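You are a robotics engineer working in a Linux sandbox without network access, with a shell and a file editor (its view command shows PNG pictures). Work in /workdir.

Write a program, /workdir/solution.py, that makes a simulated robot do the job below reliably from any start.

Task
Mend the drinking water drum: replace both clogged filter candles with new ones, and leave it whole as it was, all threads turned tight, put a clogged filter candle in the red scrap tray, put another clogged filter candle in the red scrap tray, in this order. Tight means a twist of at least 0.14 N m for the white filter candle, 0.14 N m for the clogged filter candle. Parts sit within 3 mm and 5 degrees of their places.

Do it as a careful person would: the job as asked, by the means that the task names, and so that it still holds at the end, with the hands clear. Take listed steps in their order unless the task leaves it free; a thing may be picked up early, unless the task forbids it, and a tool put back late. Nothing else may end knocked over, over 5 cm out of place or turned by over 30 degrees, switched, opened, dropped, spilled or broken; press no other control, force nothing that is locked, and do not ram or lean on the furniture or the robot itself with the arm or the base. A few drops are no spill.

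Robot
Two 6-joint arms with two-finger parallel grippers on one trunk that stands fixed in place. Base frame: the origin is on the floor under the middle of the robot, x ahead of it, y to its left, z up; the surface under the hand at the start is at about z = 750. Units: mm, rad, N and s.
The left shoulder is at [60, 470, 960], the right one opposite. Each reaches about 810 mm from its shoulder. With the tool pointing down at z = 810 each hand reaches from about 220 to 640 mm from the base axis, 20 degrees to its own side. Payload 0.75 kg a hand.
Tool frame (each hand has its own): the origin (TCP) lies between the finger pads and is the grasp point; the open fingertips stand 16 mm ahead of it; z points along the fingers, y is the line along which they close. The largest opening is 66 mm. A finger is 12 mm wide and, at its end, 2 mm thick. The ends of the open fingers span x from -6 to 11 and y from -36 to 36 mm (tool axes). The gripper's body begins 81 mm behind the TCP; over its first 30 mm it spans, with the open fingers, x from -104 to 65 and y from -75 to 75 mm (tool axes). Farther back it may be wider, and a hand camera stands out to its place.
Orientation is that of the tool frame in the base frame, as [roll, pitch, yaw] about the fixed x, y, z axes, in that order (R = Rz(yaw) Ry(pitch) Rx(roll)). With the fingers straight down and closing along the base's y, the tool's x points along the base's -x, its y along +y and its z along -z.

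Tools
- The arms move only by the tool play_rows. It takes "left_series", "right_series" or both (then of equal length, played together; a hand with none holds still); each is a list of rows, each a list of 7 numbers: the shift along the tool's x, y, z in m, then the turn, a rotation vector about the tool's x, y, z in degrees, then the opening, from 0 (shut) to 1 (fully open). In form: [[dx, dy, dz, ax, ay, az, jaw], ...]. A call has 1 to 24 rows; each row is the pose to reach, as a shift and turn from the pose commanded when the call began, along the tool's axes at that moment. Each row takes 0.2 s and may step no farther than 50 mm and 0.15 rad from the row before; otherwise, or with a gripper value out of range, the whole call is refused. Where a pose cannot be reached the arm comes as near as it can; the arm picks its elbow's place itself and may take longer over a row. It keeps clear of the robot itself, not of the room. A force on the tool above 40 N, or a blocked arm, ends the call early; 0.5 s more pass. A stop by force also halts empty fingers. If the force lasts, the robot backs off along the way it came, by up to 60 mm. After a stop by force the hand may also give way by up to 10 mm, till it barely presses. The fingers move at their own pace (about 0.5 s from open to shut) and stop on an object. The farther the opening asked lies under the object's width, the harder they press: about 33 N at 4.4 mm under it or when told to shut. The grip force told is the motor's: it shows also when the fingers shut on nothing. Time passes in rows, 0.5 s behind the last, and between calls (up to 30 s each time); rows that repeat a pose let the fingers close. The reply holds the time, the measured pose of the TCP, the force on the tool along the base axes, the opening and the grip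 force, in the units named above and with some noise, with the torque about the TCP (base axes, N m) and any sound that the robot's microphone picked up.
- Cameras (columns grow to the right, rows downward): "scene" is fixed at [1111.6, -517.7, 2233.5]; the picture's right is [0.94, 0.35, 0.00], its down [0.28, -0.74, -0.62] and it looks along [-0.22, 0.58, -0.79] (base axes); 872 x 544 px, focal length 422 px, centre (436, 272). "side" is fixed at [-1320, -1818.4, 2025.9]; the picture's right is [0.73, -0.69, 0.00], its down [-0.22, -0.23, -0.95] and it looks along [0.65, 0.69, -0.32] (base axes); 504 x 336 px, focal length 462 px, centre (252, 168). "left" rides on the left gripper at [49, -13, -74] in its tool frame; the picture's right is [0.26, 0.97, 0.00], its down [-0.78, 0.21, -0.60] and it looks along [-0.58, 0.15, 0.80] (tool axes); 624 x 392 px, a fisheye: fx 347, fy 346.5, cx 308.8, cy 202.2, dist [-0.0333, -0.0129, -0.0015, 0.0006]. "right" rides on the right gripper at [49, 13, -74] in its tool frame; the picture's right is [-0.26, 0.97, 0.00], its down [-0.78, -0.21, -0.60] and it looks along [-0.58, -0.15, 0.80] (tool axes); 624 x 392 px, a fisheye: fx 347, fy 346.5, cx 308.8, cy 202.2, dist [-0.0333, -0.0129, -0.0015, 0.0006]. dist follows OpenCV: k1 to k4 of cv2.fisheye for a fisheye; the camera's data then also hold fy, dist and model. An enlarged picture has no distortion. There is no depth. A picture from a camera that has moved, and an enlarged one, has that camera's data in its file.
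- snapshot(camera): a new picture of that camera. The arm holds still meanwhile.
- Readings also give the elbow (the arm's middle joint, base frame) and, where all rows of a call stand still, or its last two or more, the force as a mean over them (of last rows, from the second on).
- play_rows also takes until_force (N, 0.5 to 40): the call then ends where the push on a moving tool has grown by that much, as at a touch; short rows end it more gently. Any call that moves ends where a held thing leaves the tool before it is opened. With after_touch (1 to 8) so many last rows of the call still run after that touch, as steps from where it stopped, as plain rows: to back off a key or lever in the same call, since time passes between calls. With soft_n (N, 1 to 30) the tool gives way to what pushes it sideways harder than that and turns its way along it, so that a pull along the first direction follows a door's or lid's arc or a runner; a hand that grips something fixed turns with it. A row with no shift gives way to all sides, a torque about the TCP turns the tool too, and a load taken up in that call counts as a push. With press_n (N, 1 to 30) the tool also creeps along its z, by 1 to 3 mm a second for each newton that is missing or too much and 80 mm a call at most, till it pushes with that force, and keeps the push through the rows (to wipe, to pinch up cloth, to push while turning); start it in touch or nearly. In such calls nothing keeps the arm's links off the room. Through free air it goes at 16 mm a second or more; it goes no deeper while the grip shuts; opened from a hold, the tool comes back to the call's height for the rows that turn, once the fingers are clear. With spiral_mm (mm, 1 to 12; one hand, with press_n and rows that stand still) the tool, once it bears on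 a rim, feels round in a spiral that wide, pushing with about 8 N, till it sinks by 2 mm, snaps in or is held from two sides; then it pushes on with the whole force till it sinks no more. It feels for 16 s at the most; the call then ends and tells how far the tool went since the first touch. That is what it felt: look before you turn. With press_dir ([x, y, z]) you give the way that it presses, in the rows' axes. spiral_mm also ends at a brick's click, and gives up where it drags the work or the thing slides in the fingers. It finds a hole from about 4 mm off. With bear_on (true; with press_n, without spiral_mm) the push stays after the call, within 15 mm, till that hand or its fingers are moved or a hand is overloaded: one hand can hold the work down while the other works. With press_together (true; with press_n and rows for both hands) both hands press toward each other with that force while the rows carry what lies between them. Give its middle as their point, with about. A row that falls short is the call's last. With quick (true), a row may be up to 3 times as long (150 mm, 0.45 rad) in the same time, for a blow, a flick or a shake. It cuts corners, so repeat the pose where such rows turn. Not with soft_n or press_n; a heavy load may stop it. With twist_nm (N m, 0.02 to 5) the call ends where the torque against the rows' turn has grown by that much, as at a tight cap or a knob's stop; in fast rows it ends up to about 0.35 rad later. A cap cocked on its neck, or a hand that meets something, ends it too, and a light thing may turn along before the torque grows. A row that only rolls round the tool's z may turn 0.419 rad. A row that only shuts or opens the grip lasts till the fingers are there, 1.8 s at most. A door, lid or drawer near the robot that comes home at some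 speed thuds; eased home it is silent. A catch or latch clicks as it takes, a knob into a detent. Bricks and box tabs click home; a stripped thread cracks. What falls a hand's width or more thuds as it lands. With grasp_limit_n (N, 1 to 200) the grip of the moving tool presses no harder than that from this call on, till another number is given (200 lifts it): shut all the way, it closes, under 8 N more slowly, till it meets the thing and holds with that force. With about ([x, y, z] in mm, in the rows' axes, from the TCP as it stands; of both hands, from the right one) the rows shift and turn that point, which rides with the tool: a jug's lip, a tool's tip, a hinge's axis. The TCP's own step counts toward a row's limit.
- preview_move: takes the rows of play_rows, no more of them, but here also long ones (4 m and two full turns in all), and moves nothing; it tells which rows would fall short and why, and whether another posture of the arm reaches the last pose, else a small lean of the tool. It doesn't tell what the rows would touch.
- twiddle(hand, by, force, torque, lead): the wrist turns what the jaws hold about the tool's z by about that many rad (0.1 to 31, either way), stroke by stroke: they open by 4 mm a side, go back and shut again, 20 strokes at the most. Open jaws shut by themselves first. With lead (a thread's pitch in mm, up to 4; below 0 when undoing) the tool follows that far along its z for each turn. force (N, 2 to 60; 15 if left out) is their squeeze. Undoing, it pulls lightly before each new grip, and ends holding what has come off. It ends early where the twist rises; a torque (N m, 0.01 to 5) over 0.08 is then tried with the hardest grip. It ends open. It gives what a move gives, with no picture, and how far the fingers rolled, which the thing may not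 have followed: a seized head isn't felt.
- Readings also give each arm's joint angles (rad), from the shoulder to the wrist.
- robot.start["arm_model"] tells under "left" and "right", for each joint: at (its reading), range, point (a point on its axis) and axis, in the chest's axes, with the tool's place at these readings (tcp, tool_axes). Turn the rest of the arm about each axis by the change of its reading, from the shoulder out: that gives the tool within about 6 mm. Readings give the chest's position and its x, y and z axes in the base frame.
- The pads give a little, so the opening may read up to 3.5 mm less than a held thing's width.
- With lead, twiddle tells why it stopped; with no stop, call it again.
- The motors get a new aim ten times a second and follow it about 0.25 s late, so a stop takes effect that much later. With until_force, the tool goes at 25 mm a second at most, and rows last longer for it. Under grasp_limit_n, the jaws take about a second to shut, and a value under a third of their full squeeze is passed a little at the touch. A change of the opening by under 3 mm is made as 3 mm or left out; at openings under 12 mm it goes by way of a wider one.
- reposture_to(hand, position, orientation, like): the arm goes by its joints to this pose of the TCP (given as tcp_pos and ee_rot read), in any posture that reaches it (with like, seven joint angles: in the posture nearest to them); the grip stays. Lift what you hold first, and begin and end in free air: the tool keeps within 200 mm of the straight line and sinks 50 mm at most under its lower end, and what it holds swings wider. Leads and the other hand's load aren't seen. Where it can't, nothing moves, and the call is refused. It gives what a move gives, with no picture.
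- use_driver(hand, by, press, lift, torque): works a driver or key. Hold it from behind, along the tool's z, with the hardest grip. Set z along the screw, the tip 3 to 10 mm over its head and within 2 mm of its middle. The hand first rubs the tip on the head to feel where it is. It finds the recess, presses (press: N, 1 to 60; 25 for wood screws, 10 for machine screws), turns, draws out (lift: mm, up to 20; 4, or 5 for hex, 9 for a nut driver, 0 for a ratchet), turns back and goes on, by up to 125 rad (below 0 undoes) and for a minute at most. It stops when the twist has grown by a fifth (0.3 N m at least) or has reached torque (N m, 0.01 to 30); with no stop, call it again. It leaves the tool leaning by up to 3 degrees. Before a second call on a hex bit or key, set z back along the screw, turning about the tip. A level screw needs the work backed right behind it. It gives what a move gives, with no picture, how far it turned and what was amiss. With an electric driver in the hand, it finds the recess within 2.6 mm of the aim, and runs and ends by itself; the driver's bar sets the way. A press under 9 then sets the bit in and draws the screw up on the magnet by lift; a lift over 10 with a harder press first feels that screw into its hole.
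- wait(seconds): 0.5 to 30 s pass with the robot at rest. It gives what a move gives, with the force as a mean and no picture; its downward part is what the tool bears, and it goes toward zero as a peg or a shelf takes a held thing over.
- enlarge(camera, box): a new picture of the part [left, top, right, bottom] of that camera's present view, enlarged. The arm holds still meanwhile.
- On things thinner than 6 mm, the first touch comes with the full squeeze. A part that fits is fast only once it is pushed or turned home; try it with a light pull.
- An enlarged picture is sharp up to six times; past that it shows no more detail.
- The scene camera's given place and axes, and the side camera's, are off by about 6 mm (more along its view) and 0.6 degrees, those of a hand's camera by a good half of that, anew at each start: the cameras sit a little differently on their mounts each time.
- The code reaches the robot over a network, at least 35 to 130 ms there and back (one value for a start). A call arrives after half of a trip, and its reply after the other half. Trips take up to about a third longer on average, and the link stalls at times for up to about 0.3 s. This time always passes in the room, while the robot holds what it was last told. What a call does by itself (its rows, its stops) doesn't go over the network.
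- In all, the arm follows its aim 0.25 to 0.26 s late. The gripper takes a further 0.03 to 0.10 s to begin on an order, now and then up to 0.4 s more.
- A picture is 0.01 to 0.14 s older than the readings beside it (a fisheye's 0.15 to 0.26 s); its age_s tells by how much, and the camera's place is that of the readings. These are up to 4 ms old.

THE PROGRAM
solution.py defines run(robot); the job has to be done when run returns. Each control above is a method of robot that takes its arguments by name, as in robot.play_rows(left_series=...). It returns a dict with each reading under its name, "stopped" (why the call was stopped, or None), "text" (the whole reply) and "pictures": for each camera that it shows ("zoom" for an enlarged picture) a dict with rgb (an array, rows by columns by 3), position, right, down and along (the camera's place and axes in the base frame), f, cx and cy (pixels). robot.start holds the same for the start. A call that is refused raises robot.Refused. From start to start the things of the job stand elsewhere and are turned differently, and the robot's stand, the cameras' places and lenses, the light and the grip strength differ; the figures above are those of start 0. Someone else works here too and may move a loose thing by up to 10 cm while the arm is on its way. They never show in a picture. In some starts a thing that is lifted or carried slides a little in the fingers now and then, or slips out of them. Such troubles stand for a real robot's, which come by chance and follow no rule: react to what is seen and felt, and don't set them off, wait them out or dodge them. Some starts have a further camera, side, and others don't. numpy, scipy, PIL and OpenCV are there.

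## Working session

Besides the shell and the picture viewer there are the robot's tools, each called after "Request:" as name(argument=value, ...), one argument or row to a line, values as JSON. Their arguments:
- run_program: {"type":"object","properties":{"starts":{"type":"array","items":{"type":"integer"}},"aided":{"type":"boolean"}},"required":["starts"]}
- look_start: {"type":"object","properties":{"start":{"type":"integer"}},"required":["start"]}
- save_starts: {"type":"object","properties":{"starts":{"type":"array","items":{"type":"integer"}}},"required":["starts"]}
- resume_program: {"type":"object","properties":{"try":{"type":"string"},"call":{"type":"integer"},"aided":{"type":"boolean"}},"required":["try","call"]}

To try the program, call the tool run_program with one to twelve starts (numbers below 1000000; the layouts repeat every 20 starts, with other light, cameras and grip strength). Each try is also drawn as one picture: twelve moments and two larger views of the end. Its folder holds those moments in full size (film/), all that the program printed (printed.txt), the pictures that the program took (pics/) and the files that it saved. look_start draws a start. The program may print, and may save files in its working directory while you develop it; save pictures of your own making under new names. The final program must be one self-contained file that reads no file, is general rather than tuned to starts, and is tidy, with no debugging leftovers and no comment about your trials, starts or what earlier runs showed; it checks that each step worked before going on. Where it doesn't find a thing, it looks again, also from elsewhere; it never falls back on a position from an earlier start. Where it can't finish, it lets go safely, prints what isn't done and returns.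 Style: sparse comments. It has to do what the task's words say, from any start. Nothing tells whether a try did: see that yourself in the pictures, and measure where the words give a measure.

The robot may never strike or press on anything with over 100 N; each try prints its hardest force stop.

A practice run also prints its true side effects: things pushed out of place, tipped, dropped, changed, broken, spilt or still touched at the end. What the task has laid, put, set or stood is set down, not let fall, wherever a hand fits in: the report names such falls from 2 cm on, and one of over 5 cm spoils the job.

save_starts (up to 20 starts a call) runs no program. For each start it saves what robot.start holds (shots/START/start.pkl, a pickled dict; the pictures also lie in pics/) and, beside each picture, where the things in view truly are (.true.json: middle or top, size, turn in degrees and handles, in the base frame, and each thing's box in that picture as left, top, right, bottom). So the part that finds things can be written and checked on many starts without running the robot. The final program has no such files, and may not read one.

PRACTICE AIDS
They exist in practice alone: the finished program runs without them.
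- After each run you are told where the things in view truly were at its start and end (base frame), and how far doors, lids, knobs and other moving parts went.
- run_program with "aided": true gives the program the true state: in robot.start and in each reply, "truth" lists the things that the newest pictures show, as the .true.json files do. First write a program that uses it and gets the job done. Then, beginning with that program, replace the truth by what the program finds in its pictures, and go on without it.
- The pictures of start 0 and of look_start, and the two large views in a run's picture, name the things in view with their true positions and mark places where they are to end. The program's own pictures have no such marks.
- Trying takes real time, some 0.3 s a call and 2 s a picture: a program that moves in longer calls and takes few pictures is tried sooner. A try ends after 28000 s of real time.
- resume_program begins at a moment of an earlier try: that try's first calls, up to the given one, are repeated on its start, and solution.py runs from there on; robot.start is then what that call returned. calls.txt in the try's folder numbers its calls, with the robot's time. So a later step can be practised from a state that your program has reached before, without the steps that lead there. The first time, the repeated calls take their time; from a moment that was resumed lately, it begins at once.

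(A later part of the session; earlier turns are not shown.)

```bash
cd /workdir/w && for s in 19 39; do n=$(grep -n "no place" ../runs/029_start$s/log.txt | head -1 | cut -d: -f1); sed -n "$((n-22)),$((n+4))p" ../runs/029_start$s/log.txt | sed -E 's/drum\[[^ ]* //; s/whit\[[^ ]* //g; s/filt\[[^ ]*//; s/red\[[^ ]*//' | cut -c1-170; echo; done; grep -n "^==\|TROUBLE" ../runs/029_start5/log.txt | cut -c1-190; grep -n "TROUBLE" ../runs/029_start0/log.txt | cut -c1-190
```

```text
     track drum 0.47/311 [539.7 342.5 835.7] tilt 2.2 yaw 89.9 err [ 7.7 -8.5 -2.3] moved [-3.4 -6.9 -2.3] UNSURE
     gauge [36.3 22.8]
     gauge [66.9 22.8]
#278 t580.9 go.go l 24 [334.1, 381.0, 1270.2] q [ 0.26 -0.45  1.41  0.07  1.54  0.04] F [7.8, -2.5, 9.9] tw 0.07 w 57.1
#279 t581.7 go.go l 1 [334.0, 381.0, 1270.1] q [ 0.26 -0.45  1.41  0.07  1.54  0.04] F [7.5, -2.3, 8.9] tw -0.01 w 57.1
     tight right 0 99
     tight left 24 0.1
     plan [ 0.3   0.49  1.29 -0.23  1.18  0.93] [581. 359. 963.] [ 0.24  0.15 -0.96]
#280 t589.3 fish_out.grip l 2 [333.3, 381.0, 1269.5] q [ 0.26 -0.46  1.41  0.07  1.54  0.04] F [5.8, -2.2, 4.8] tw 0.06 w 57.1
#281 t593.9 go.go l 19 [563.5, 359.1, 940.6] q [ 0.28  0.48  1.3  -0.18  1.22  0.98] F [-17.2, 4.9, -3.1] tw 0.03 w 57.1
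#282 t595.9 fish_out.move l 7 [561.9, 367.1, 873.9] q [ 0.27  0.55  1.43 -0.2   1.03  1.01] F [4.2, -2.3, 5.3] tw -0.03 w 57.1
#283 SNAP l fish_out.see clog[447,60,783]y-46t92 clog[572,367,806]y123t92 DRUM[532,351,838]y-90t0 
     track clogged0 0.81/114 [582.2 362.4 805.8] tilt 89.1 err [10.2 -4.6 -0.2] moved [-0.3  1.8  1. ] 
#284 t597.6 fish_out.move l 4 [563.5, 369.3, 843.4] q [ 0.27  0.59  1.45 -0.21  0.96  1.04] F [3.8, -1.4, 6.2] tw -0.05 w 57.1
#285 t599.2 fish_out.move l 5 [569.2, 375.9, 810.9] q [ 0.25  0.67  1.44 -0.22  0.91  1.04] F [-15.9, 3.3, 3.3] tw -0.09 w 57.1
#286 t600.2 fish_out.move l 2 [572.8, 375.6, 811.3] q [ 0.25  0.67  1.44 -0.23  0.89  1.05] F [0.5, -0.1, -1.7] tw -0.1 w 57.1
#287 t601.4 fish_out.grip l 2 [573.5, 374.4, 811.6] q [ 0.25  0.67  1.44 -0.23  0.89  1.06] F [3.1, -0.1, -0.6] tw -0.01 w 45.9
#288 t606.1 fish_out.move l 20 [568.5, 368.1, 947.1] q [ 0.26  0.51  1.23 -0.16  1.28  0.91] F [-0.8, 0.6, -10.6] tw 0.0 w 45.9
#289 SNAP l pass_to.passable clog[447,60,783]y-46t92 clog[567,362,942]y122t93 DRUM[532,351,838]y-90t0 
     track clogged0 0.78/158 [577.5 360.6 942.6] tilt 87.6 err [10.5 -1.4  0.6] moved [-0.5 -0.6 -0. ] 
#290 SNAP l pass_to.lay clog[447,60,783]y-46t92 clog[568,362,945]y121t93 DRUM[532,351,838]y-90t0 
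     track clogged0 0.78/158 [578.4 359.8 945.8] tilt 87.8 err [10.4 -2.2  0.8] moved [ 0. -0. -0.] 
!! TROUBLE the left hand has no place for the clogged candle ['lay_aside', 'lay_aside', 'fetch', 'fetch', 'pass_to', 'lay', 'way_down']
#291 t613.7 recover.move l 3 [569.0, 365.3, 961.8] q [ 0.26  0.5   1.19 -0.16  1.33  0.9 ] F [-7.5, 2.4, -9.5] tw -0.02 w 45.9
== lay_aside ['clogged0'] try 2 t613.7
#292 SNAP l pass_to.passable clog[447,60,783]y-46t92 clog[568,360,957]y121t93 DRUM[532,351,838]y-90t0 
     track clogged0 0.77/158 [577.7 357.7 957.4] tilt 87.4 err [ 9.7 -2.3  0.4] moved [-0. -0.  0.] 

#260 t543.9 close_on.grip l 2 [331.1, 383.2, 1277.9] q [ 0.26 -0.46  1.39  0.07  1.54  0.04] F [1.9, -0.9, -4.7] tw 0.04 w 65.9
#261 t548.4 go.go l 19 [497.5, 377.8, 881.2] q [ 0.13  0.49  1.49  0.19  1.29 -1.02] F [-1.3, -0.3, 3.5] tw -0.0 w 65.9
#262 SNAP l close_on.see clog[446,58,783]y-46t92 clog[488,378,805]y24t92 DRUM[529,357,838]y-89t0 
     track clogged0 0.86/129 [496.6 373.7 805.7] tilt 89.1 err [ 8.6 -4.3  0.7] moved [ 0.4  0.9 -1.3] 
#263 t549.8 close_on.move l 3 [495.5, 381.0, 854.2] q [ 0.1   0.51  1.57  0.25  1.17 -1.08] F [4.1, -0.5, 5.5] tw 0.01 w 65.9
#264 SNAP l close_on.see clog[446,58,783]y-46t92 clog[488,378,805]y24t92 DRUM[529,357,838]y-89t0 
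     track clogged0 0.86/156 [497.1 373.6 805.7] tilt 88.7 err [ 9.1 -4.4  0.7] moved [ 0.6 -0.1 -0. ] 
#265 t551.8 close_on.move l 6 [492.6, 369.7, 811.9] q [ 0.12  0.57  1.62  0.28  1.04 -1.1 ] F [2.2, -0.4, 8.2] tw 0.03 w 65.9
#266 t552.7 close_on.move l 2 [492.6, 369.9, 811.3] q [ 0.12  0.57  1.62  0.27  1.04 -1.12] F [-11.0, -3.9, 11.2] tw 0.06 w 65.3
#267 t553.7 close_on.move l 2 [493.7, 370.7, 811.2] q [ 0.12  0.58  1.61  0.27  1.05 -1.09] F [-16.4, -4.9, 13.8] tw 0.18 w 64.6
#268 t554.7 close_on.move l 2 [494.9, 374.1, 810.9] q [ 0.12  0.58  1.61  0.26  1.05 -1.08] F [3.9, -8.7, 16.5] tw 0.27 w 65.0
#269 t555.7 close_on.move l 2 [495.3, 373.7, 811.3] q [ 0.11  0.57  1.62  0.28  1.04 -1.08] F [3.8, -7.2, 18.2] tw 0.51 w 65.3
#270 t556.6 close_on.move l 2 [492.5, 374.2, 809.6] q [ 0.12  0.58  1.62  0.26  1.04 -1.1 ] F [4.3, -2.8, 18.5] tw -0.1 w 65.3
#271 t557.8 close_on.grip l 2 [489.7, 375.9, 804.3] q [ 0.12  0.59  1.62  0.25  1.05 -1.11] F [11.2, -1.3, 16.9] tw 0.02 w 42.6
#272 t559.8 pick_up.move l 7 [483.7, 378.3, 850.3] q [ 0.12  0.51  1.58  0.23  1.2  -1.03] F [-1.7, 0.6, -10.8] tw 0.02 w 42.6
#273 t561.0 pick_up.move l 3 [489.4, 374.5, 864.7] q [ 0.12  0.48  1.57  0.24  1.21 -1.08] F [-0.3, -0.5, -9.9] tw -0.02 w 42.6
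#274 SNAP l take.pick_up clog[446,58,783]y-46t92 clog[486,382,866]y23t92 DRUM[522,365,838]y-88t0 
     track clogged0 0.89/143 [495.1 379.7 866.9] tilt 88.1 err [ 9.1 -2.3  0.9] moved [-3.7  5.7  1.1] 
#275 SNAP l pass_to.passable clog[446,58,783]y-46t92 clog[486,382,866]y23t92 DRUM[522,365,838]y-88t0 
     track clogged0 0.89/142 [495.1 379.7 867.1] tilt 88.1 err [ 9.1 -2.3  1.1] moved [-0.   0.1  0. ] 
#276 SNAP l pass_to.lay clog[446,58,783]y-46t92 clog[487,382,869]y23t92 DRUM[522,365,838]y-88t0 
     track clogged0 0.89/142 [496.3 379.6 869.4] tilt 87.8 err [ 9.3 -2.4  0.4] moved [-0.  0. -0.] 
!! TROUBLE the left hand has no place for the clogged candle ['lay_aside', 'lay_aside', 'fetch', 'fetch', 'pass_to', 'lay', 'way_down']
#277 t568.7 recover.move l 3 [490.5, 376.4, 875.6] q [ 0.12  0.48  1.54  0.23  1.25 -1.05] F [-0.9, 0.8, -10.6] tw -0.03 w 42.6
== lay_aside ['clogged0'] try 2 t568.7
#278 SNAP l pass_to.passable clog[446,58,783]y-46t92 clog[487,384,877]y25t91 DRUM[522,365,838]y-88t0 
     track clogged0 0.88/143 [496.1 380.1 878. ] tilt 88.4 err [ 9.1 -3.9  1. ] moved [-0. -0.  0.] 

1:== wrapped [] try 0 t0
80:== open_drum [] try 0 t135.9
112:== find_sockets [] try 0 t193.6
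119:== take_out [0] try 0 t201.2
207:== lay_aside ['clogged0'] try 0 t316.7
248:== fit [0] try 0 t368.0
273:!! TROUBLE the new candle slipped out of the right hand ['fit', 'put_in', 'fetch', 'pass_to', 'hand_over', 'go', 'go', 'partial', 'check_loads']
274:== fit [0] try 1 t407.4
506:== take_out [1] try 0 t684.3
592:== lay_aside ['clogged1'] try 0 t790.0
600:!! TROUBLE the clogged candle slipped out of the left hand ['lay_aside', 'check_loads']
601:== lay_aside ['clogged1'] try 1 t799.9
722:!! TROUBLE the left hand has no room or reach ['lay_aside', 'lay_aside', 'fetch', 'lay_aside', 'lay_aside', 'fetch', 'take_out', 'way_in', 'wrapped', 'choose']
724:== lay_aside ['clogged1'] try 2 t970.1
783:!! TROUBLE the left arm was stopped ['lay_aside', 'lay_aside', 'fetch', 'take', 'pick_up', 'close_on', 'move', 'follow', 'play', 'ended']
790:== lay_aside ['clogged1'] try 3 t1062.1
800:!! TROUBLE the clogged candle was not seen at its place ['lay_aside', 'lay_aside', 'fetch', 'take', 'pick_up', 'close_on', 'see']
801:== lay_aside ['clogged1'] try 4 t1079.8
827:!! TROUBLE the clogged candle has moved ['lay_aside', 'lay_aside', 'fetch', 'take', 'fish_out']
828:== lay_aside ['clogged1'] try 5 t1124.9
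852:!! TROUBLE the clogged candle slipped out of the left hand ['lay_aside', 'lay_aside', 'fetch', 'take', 'fish_out', 'move', 'follow', 'play', 'ended', 'check_loads']
856:== lay_aside ['clogged1'] try 6 t1169.2
885:!! TROUBLE the left arm was stopped ['lay_aside', 'lay_aside', 'fetch', 'take', 'fish_out', 'move', 'follow', 'play', 'ended']
886:== lay_aside ['clogged1'] try 7 t1218.6
965:== fit [1] try 0 t1329.8
1146:!! TROUBLE the drum has moved ['fit', 'wrapped', 'turn', 'grip_socket', 'close_on']
1150:== fit [1] try 1 t1570.2
1209:!! TROUBLE the drum has moved ['fit', 'wrapped', 'turn', 'grip_socket', 'close_on']
1213:== fit [1] try 2 t1661.2
1319:== close_drum [] try 0 t1781.4
1526:== scrap ['clogged1'] try 0 t2009.0
1563:== scrap ['clogged0'] try 0 t2047.4
1603:== clear [] try 0 t2086.2
278:!! TROUBLE the new candle has not come along ['fit', 'put_in', 'fetch', 'take', 'pick_up']
536:!! TROUBLE the clogged candle slipped out of the left hand ['lay_aside', 'check_loads']
732:!! TROUBLE the left hand has no free way ['lay_aside', 'lay_aside', 'fetch', 'fetch', 'pass_to', 'lay', 'go', 'go']
```

```bash
cd /workdir && wc -l src/*.py && cat build.sh
```

```text
   233 src/arm.py
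    81 src/dev.py
   665 src/job.py
   140 src/kin.py
    17 src/m10.py
    14 src/m11.py
    40 src/m12.py
    24 src/m13.py
    51 src/m14.py
   104 src/m7.py
    21 src/m8.py
    12 src/m9.py
    21 src/main.py
   132 src/room.py
   174 src/survey.py
   265 src/things.py
   183 src/vision.py
  2177 total
#!/bin/bash
cd /workdir/src; cat kin.py things.py vision.py arm.py room.py survey.py job.py main.py > ../solution.py
if [ "$1" != final ]; then cat dev.py $( [ -n "$1" ] && echo $1.py ) >> ../solution.py; fi
```

```bash
cd /workdir && sed -n 1,420p src/job.py
```

```text
class Hands(Bench):
    """Taking, passing and laying down. The left hand takes a candle by its top, the right one by its side."""

    AJAR = 0.87
    TOP = pose(23 * Z)

    @staticmethod
    def grip(depth, slant, spin=0, roll=0):
        return pose(depth * Z, rot(rad(spin) * Z) @ rot(rad(slant) * Y) @ rot(rad(roll) * Z))

    @staticmethod
    def approach(grasp, far=75, near=45):
        return [backed(grasp, far), backed(grasp, near), grasp]

    def close_on(self, arm, thing, q, poses):
        """Closes in on a thing with a look from each of two poses, and shuts the fingers at the third."""
        far, near, grasp = (inv(thing.T) @ T for T in poses[:3])
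        if arm.jaw < 1:
            arm.grip(1.0)
        self.go(arm, q)
        self.see(arm, thing)
        if norm(gap(poses[2], thing.T @ grasp) * [1, 1, 1, 120, 120, 120]) > 32:
            raise Trouble(f'the {thing.name} has moved')
        if norm(gap(arm.T, thing.T @ far)[:3]) > 12:
            arm.move(thing.T @ far)
        for _ in range(3):
            if norm(gap(arm.T, thing.T @ near)[:3]) < 4.5:
                break
            arm.move(thing.T @ near, step=15, within=3)
            self.see(arm, thing)
        arm.move(thing.T @ grasp, step=10, within=1.5)
        arm.grip(0.0)
        if abs(arm.width - thing.GRIP) > 5:
            raise Trouble(f'the {arm.side} hand has no proper grip')

    def hold(self, arm, thing):
        if isinstance(thing, Candle):
            toward = thing.T[:3, :2].T @ (arm.T[:3, 0] + arm.T[:3, 2])
            thing.T = thing.T @ pose(R=rot(bearing(toward) * Z))
        arm.held, arm.hold, arm.sunk = thing, inv(arm.T) @ thing.T, False

    def release(self, arm, jaws=(AJAR,), distance=70):
        """Opens the fingers, by stages if need be, and draws them back."""
        arm.press(0)
        self.placed()
        arm.held = None
        for jaw in jaws:
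            arm.grip(max(jaw, arm.jaw))
        ways = (backed(arm.T, d) for d in np.linspace(distance, 42, 3))
        clear = [T for T in ways if arm.chain.stretch(T) > 3 and arm.line(T, 25)]
        if clear:
            arm.move(clear[0], step=10)

    def lower(self, arm, place, within=2.5):
        arm.move(shifted(place @ inv(arm.hold), 14 * Z), step=15, within=within)
        arm.move(shifted(place @ inv(arm.hold), -4 * Z), step=4, touch=True)

    def pick_up(self, arm, candle):
        """Takes a candle by its side."""
        slants, options = ((0, 72), (0.3, 84), (0.4, 66), (0.8, 60)), []
        for spin, (cost, slant) in itertools.product(range(0, 360, 8), slants):
            grasp = candle.T @ self.grip(72 if candle.new else 68, slant, spin)
            if abs(grasp[2, 1]) < 0.55 and grasp[2, 2] < 0.1:
                options.append((cost + 3 * abs(grasp[2, 1]), self.approach(grasp) + [shifted(grasp, 60 * Z)]))
        self.close_on(arm, candle, *self.choose(arm, options, [candle]))
        self.hold(arm, candle)
        low = candle.middle[2]
        arm.move(shifted(arm.T, 60 * Z), step=10, within=15)
        self.track(arm.look(), candle)
        if candle.middle[2] < low + 6:
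            self.release(arm)
            raise Trouble(f'the {candle.name} has not come along')
        if candle.middle[2] < low + 35:
            arm.move(shifted(arm.T, 35 * Z), step=10)

    def tight_grips(self, arm, candle):
        """Grips on a candle that leave the hand the most room: (cost, poses) with the way down and up again."""
        drum, hand = self.drum, arm.shape(self.AJAR)
        inside = drum.contains(candle.middle)
        lift = (150 if inside else 60) * Z

        def way(grip):
            grasp = backed(candle.T @ self.grip(*grip), 9 * (grip[1] > 50))
            near = backed(grasp, 34)
            return [shifted(near, 0.65 * lift), shifted(near, 30 * Z), near, grasp, shifted(grasp, lift)]

        def room(poses):
            points = np.vstack([apply(T, hand) for T in poses[2:4]])
            if inside:
                return drum.distance(apply(inv(drum.T), points), wall=400).min()
            return self.distances(points, [candle]).min()

        def cost(grip):
            poses = way(grip)
            slope = 1 + poses[0][2, 2]
            if slope > 0.3 or arm.chain.stretch(poses[-1]) < 8 or arm.solve(poses[0], 0.1) is None:
                return np.inf
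            depth, slant, _, roll = grip
            awkward = abs(depth - 62) * (slant > 50) / 25 + abs(np.sin(rad(roll))) * 8 + 4 * slope
            return awkward + 0.6 * max(10 - room(poses), 0)

        # The bounds of depth, slant, spin and roll: by the side either way round, and by the top.
        kinds = [((22, 55, -200, roll - 12), (94, 125, 200, roll + 12)) for roll in (0, 180)]
        kinds += [((23, -33, -200, 0), (23, 33, 200, 0))] * (arm is self.left)
        options = [(cost(grip), way(grip)) for kind in kinds for grip in search(cost, *kind, self.dice)]
        # Rather than squeeze past the drum's other candle, that one is taken out.
        least = 3 * self.failures if inside and drum.parts() and self.failures < 6 else -10
        return [(total, poses) for total, poses in options if total < 12 and room(poses) > least]

    def fish_out(self, arm, candle):
        """Takes a candle from a tight spot; the hand leaves straight up, with it or without."""
        q, (_, above, near, grasp, out) = self.choose(arm, self.tight_grips(arm, candle), self.things + self.furniture)
        spot, shift = apply(inv(candle.T), grasp[:3, 3]), np.zeros(3)
        arm.grip(self.AJAR)
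        self.go(arm, q)
        try:
            arm.move(above, step=12, within=4)
            self.see(arm, candle)
            off = apply(candle.T, spot) - grasp[:3, 3]
            if norm(off) > 10:
                raise Trouble(f'the {candle.name} has moved')
            shift = off
            for T in (near, grasp):
                arm.move(shifted(T, shift), step=10, within=3)
            arm.grip(0.0)
            if not candle.GRIP - 5 < arm.width < 2 * candle.COLLAR[0][1] + 2:
                raise Trouble(f'the {arm.side} hand has no proper grip')
            self.hold(arm, candle)
        finally:
            if not arm.held:
                candle.lost = True
                arm.grip(self.AJAR)
            arm.move(shifted(out, shift), step=8, within=15)

    def passable(self, arm):
        """Looks whether a hand holds its candle so that the other one can take it."""
        seen = self.track(arm.look(), arm.held)
        flipped, _, upright, depth = inv(arm.hold)[2]
        if arm is self.left:
            return upright > 0.75
        return seen and -0.3 < upright < 0.68 and flipped < 0 and 56 < depth < 90 and not arm.sunk

    def hand_over(self, giver, taker):
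        candle, best = giver.held, (np.inf, None, None)
        if taker is self.left:
            grips = [(abs(lean) / 3, self.grip(23, lean)) for lean in (0, -5, 5, -10, 10)]
        else:
            grips = [((slant + depth - 128) / 4, self.grip(depth, slant))
                     for slant, depth in itertools.product((60, 68, 84, 100), (68, 76))]
        places = itertools.product((110, 150, 200), (15, 55), (170, 210, 250, 290), (30, 45), (-60, -85))
        for z, x, y, lean, azimuth in places:
            T = Candle.at(apply(self.board, (x, y, z)), rad(azimuth), rad(lean))
            offered, cost = T @ inv(giver.hold), z / 80 + self.whim()
            if cost < best[0]:
                extra, q = self.rate(giver, [offered, backed(offered, 70)], [taker])
                cost += extra
            if cost < best[0]:
                cost += self.rate(taker, self.approach(T @ grips[0][1]), [giver])[0]
                best = min(best, (cost, q, offered), key=lambda b: b[0])
        if best[1] is None:
            raise OutOfReach('the hands cannot meet')
        self.park(taker)
        self.go(giver, best[1])
        giver.press(0)
        if not self.passable(giver):
            raise Trouble(f'the {candle.name} has slid in the fingers')
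        options = [(cost, self.approach(candle.T @ grip)) for cost, grip in grips]
        self.close_on(taker, candle, *self.choose(taker, options, [candle], least=-11))
        self.placed()
        self.hold(taker, candle)
        giver.held = None
        self.release(giver)
        self.park(giver)

    def take(self, candle):
        """Picks a loose candle up with either hand; tells whether one of them could."""
        for way, arm in itertools.product((self.pick_up, self.fish_out), (self.right, self.left)):
            with contextlib.suppress(OutOfReach):
                way(arm, candle)
                return True
        return False

    def pass_to(self, arm, candle):
        """Gets a held candle into a hand, by way of a new grip where it has slid."""
        holder = self.holder(candle)
        if self.left in (arm, holder) and not self.passable(holder):
            self.lay(holder, self.stopovers(holder))
            self.pick_up(self.right, candle)
        if arm.held is not candle:
            self.hand_over(self.other(arm), arm)

    def lane(self):
        """Places for a lying candle between tray and drum, with their costs; the first leaves room for a second."""
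        taken = any(isinstance(t, Candle) and not t.new and not self.holder(t) for t in self.things)
        places = []
        for x, y, turn in itertools.product(range(-5, 151, 15), range(150, 321, 15), (0, -0.35, -0.7, 0.35)):
            p = apply(self.board, (x, y, 25))
            cost = norm((x - 80, y - 190)) / 50 if taken else norm((x - 70, y - 300)) / 25 + max(245 - y, 0) / 6
            cost += max(80 - self.tray.distance(apply(inv(self.tray.T), [p]))[0], 0) / 8
            places.append((cost + abs(turn), Candle.at(p, self.right.azimuth(p) + turn, np.pi / 2)))
        return places

    def stopovers(self, arm, spare_lane=False):
        """Places from which the right hand can take a held candle anew; the tray is the last resort."""
        candle, arm.held, places = arm.held, None, []
        for x, y, turn in itertools.product(range(-10, 351, 15), range(-85, 351, 15), np.linspace(-1.4, 1.4, 9)):
            p = apply(self.board, (x, y, 25))
            in_tray = self.tray.contains(p)
            place = Candle.at(p + in_tray * self.tray.FLOOR * Z, self.right.azimuth(p) + turn, np.pi / 2)
            grasp = place @ self.grip(70, 66)
            if self.right.chain.stretch(grasp) > 6 and self.has_room(place, [candle]):
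                cost = self.rate(self.right, [grasp], [candle, self.left])[0]
                cost += norm((x - 80, y - 240)) / 150 + max(30 - x, 0) / 20 + abs(turn) + 4.5 * in_tray
                places.append((cost + 8 * (spare_lane and norm((x - 50, y - 190)) < 100), place))
        arm.held = candle
        return [(cost, place) for cost, place in places if cost < np.inf]

    def has_room(self, place, skip=()):
        return np.min(self.distances(apply(place, Candle.BALLS[:, :3]), skip) - Candle.BALLS[:, 3]) > 8

    def way_down(self, arm, places):
        """Plans how to lay the held candle; where the hand cannot level it, it has to tip as it lands."""
        hold = arm.hold
        hinge = pose(apply(hold, Candle.COLLAR[1][0] * Z) * arm.sunk)
        places = [(cost + 2 * abs(spin), place @ pose(R=rot(spin * Z)))
                  for cost, place in places if self.has_room(place) for spin in (0, -0.25, 0.25)]
        try:
            for angle in (-0.58, -0.8) if arm.sunk else (0, 0.35, -0.35, 0.7, -0.7):
                pivot = hinge @ pose(R=rot(angle * Y)) @ inv(hinge)
                arm.hold = pivot @ hold
                tools = [(cost, place @ inv(arm.hold)) for cost, place in places]
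                with contextlib.suppress(OutOfReach):
                    q, poses = self.choose(arm, [(cost, [shifted(T, 85 * Z), T, backed(T, 70)]) for cost, T in tools])
                    return q, poses[1] @ arm.hold, pivot
        finally:
            arm.hold = hold
        raise OutOfReach(f'the {arm.side} hand has no place for the {arm.held.name}')

    def lay(self, arm, places, tray=None):
        """Lays the held candle at the best of some (cost, pose), on the board or in a tray."""
        candle = arm.held
        self.track(arm.look(), candle)
        q, place, pivot = self.way_down(arm, places)
        self.go(arm, q)
        self.track(arm.look(), candle)
        if tray and arm.hidden(tray, arm.T) < 0.7:
            place = inv(tray.resting()) @ place
            self.see(arm, tray)
            place = tray.resting() @ place
        arm.hold = pivot @ arm.hold
        self.lower(arm, place)
        eased = max(0.78, (arm.width + 5.5) / 66)
        self.release(arm, (0.64, 0.7) * arm.sunk + (eased, eased, self.AJAR if tray else 1.0))
        candle.T, candle.fallen = place, False
        self.see(arm, candle)


class Job(Hands):
    ROLL, TIGHT = 2.95, 0.39
    TURNED = loose(5, 0.5, 1.5, 6)

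    def __init__(self, robot):
        super().__init__(robot)
        self.closed, self.home = None, None

    def carry_lid(self, places):
        """Takes the lid by its knob, brings it over the best of some (cost, pose), and returns that pose."""
        arm, lid, options = self.left, self.lid, []

        def high(T, grip):
            return shifted(T, (BOARD + self.drum.HEIGHT + 32 - T[2, 3]) * Z) @ grip

        if arm.held:
            self.placed()
            grips = [(0, inv(arm.hold))]
        else:
            lid.T, grips = lid.resting(), []
            knob = apply(lid.T, 37 * Z)
            for lean, swing in itertools.product((16, 24, 32, 40), (0, -0.25, 0.25)):
                grasp = backed(pose(knob, downward(arm.azimuth(knob) + swing, rad(lean))), 9)
                grips.append((abs(lean - 24) / 20 + abs(swing), inv(lid.T) @ grasp))
        for (cost, place), (extra, grip) in itertools.product(places, grips):
            taking = [] if arm.held else self.approach(lid.T @ grip, 75, 35)
            options.append((cost + extra, taking + [high(lid.T, grip), high(place, grip), place @ grip]))
        q, poses = self.choose(arm, options, [lid])
        place = poses[-1] @ (arm.hold if arm.held else inv(poses[2]) @ lid.T)
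        if not arm.held:
            self.close_on(arm, lid, q, poses)
            self.hold(arm, lid)
        arm.move(high(lid.T, inv(arm.hold)), step=15, within=6)
        self.see(arm, lid)
        arm.move(high(place, inv(arm.hold)))
        self.see(arm, lid)
        return place

    def open_drum(self):
        arm, lid = self.left, self.lid
        if lid.lost:
            self.seek(lid)
        if arm.held or lid.p[2] > BOARD + 75:
            if self.home is None and not arm.held:
                self.drum.T = pose((*lid.middle[:2], BOARD), self.drum.T[:3, :3])
            places = []
            for x, y in itertools.product(range(30, 391, 20), range(230, 671, 20)):
                place = pose(apply(self.board, (x, y, 0)), lid.resting()[:3, :3])
                column = np.vstack([apply(place, lid.BALLS[:, :3] + z * Z) for z in (0, 40, 150)])
                away = norm(place[:3, 3] - self.drum.p)
                if 248 < away < 300 and self.distances(column, [lid]).min() > 28:
                    places.append((away / 30 + 3 * (y < 450), place))
            place = self.carry_lid(places)
            self.lower(arm, place)
            self.release(arm)
            lid.T = place
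            self.see(arm, lid)

    def find_sockets(self):
        """Sees how the drum is turned; socket 0 becomes the farther one."""
        drum = self.drum
        self.seek(drum, distance=260)
        if drum.T[:3, 0] @ (drum.p - self.left.chain.shoulder) > 0:
            drum.T = drum.T @ pose(R=rot(np.pi * Z))
        self.home = drum.resting()
        self.closed = inv(self.home) @ pose((*self.home[:2, 3], self.lid.LEVELS[1]), self.lid.resting()[:3, :3])

    def find_drum(self):
        """Seeks the drum anew; where someone has moved it, that is its place from now on."""
        if self.left.held:
            self.fetch(self.right, self.left.held)
        before = self.drum.resting()
        self.seek(self.drum, distance=260)
        shift = gap(before, self.drum.resting())[:3]
        if norm(shift) > 30:
            self.home = shifted(self.home, shift)

    def astray(self, goal, shift, turn):
        off = gap(self.drum.resting(), goal)
        return norm(off[:3]) > shift or abs(off[5]) > turn

    def slide(self, goal):
        """Slides the drum over the board by one of its candles, which may ease that one's thread."""
        arm, drum, options = self.left, self.drum, []
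        if arm.held:
            self.fetch(self.right, arm.held)
        drum.T = drum.resting()
        for (candle, seat), lean in itertools.product(drum.parts(), rad([0, 12, 24])):
            p = apply(drum.T @ seat, self.TOP[:3, 3])
            grasp = pose(p, downward(arm.azimuth(p), lean))
            if arm.chain.stretch(goal @ inv(drum.T) @ grasp) > 6:
                cost = 20 if candle.undone > 1 else 5 * (candle.new and not candle.undone)
                options.append((cost + 3 * lean, self.approach(grasp)))
        self.close_on(arm, drum, *self.choose(arm, options))
        candle = min(drum.parts(), key=lambda part: norm(gap(drum.T @ part[1], arm.T)[:2]))[0]
        candle.undone = max(candle.undone, 0.5 * candle.new)
        arm.move(goal @ inv(drum.resting()) @ arm.T, step=4, within=2.5)
        drum.T = goal
        self.release(arm)
        self.see(arm, drum, spread=self.TURNED)

    def bring_near(self, k):
        """Keeps the drum as near to its place as the reach for a socket, or for the empty far one, allows."""
        arm, drum = self.left, self.drum
        if drum.lost:
            self.find_drum()
        above = shifted(drum.seat(k if drum.candles[0] else 0) @ self.TOP, 45 * Z)
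        lack = 18 - arm.chain.stretch(self.home @ above)
        goal = shifted(self.home, -1.05 * lack * (lack > 4) * heading(arm.azimuth(apply(self.home, above[:3, 3]))))
        if drum.parts() and (arm.chain.stretch(drum.resting() @ above) < 9 or self.astray(goal, 25, 0.28)):
            self.slide(goal)

    def way_in(self, k, grip, heights, rolls):
        """Plans the way down to a socket by two heights, leaning about the candle's tip where the arm is short."""
        arm, drum, options = self.left, self.drum, []
        drum.T = drum.resting()
        tip = apply(drum.T @ drum.seat(k), Candle.LENGTH * Z)

        def tool(height, roll, lean=0.0):
            axes = downward(arm.azimuth(tip), lean, -roll - arm.offset[5])
            return backed(pose(tip + height * Z, axes), Candle.LENGTH) @ grip

        for roll in rolls:
            cost = sum(4 * arm.hidden(drum, tool(height, roll)) for height in heights)
            options += [(cost + 2 * lean, [tool(heights[0], roll, lean), tool(heights[1], roll), tool(0, roll)])
                        for lean in rad([0, 6, 12, 18, 24])]
        return self.choose(arm, options)

    def grip_socket(self, k, way):
        """Grips a socket's candle with room for the wrist to roll one way; tells whether the grip is a new one."""
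        arm, height = self.left, 80
        if arm.jaw == 0:
            if way * arm.raw[5] < self.ROLL - 0.4:
                return False
            self.release(arm, distance=46)
            arm.roll(-way * self.ROLL)
            height = 44
        self.bring_near(k)
        self.close_on(arm, self.drum, *self.way_in(k, self.TOP, (height, 44), [-way * self.ROLL]))
        return True

    def turn(self, k, angle, force=6, **options):
        """Unscrews a socket's candle by an angle, leaning on it; tells whether no twist stopped it."""
        arm, candle = self.left, self.drum.candles[k]
        way, goal = np.sign(angle), candle.undone + angle
        while way * (goal - candle.undone) > 0.08:
            self.grip_socket(k, way)
            arm.press(force)
            before = arm.raw[5]
            ran = arm.roll(np.clip(arm.command[5] + goal - candle.undone, -self.ROLL, self.ROLL), touch=True, **options)
            candle.undone += arm.raw[5] - before
            if not ran or abs(arm.raw[5] - arm.command[5]) > 0.06:
                return False
        return True

    def loosen(self, k):
        """Breaks a thread's hold while leaning on it, so that the drum does not turn along."""
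        arm, drum = self.left, self.drum
        self.grip_socket(k, 1)
        for force in (14, 22, 28):
            before, roll, undone = drum.T, arm.command[5], drum.candles[k].undone
```

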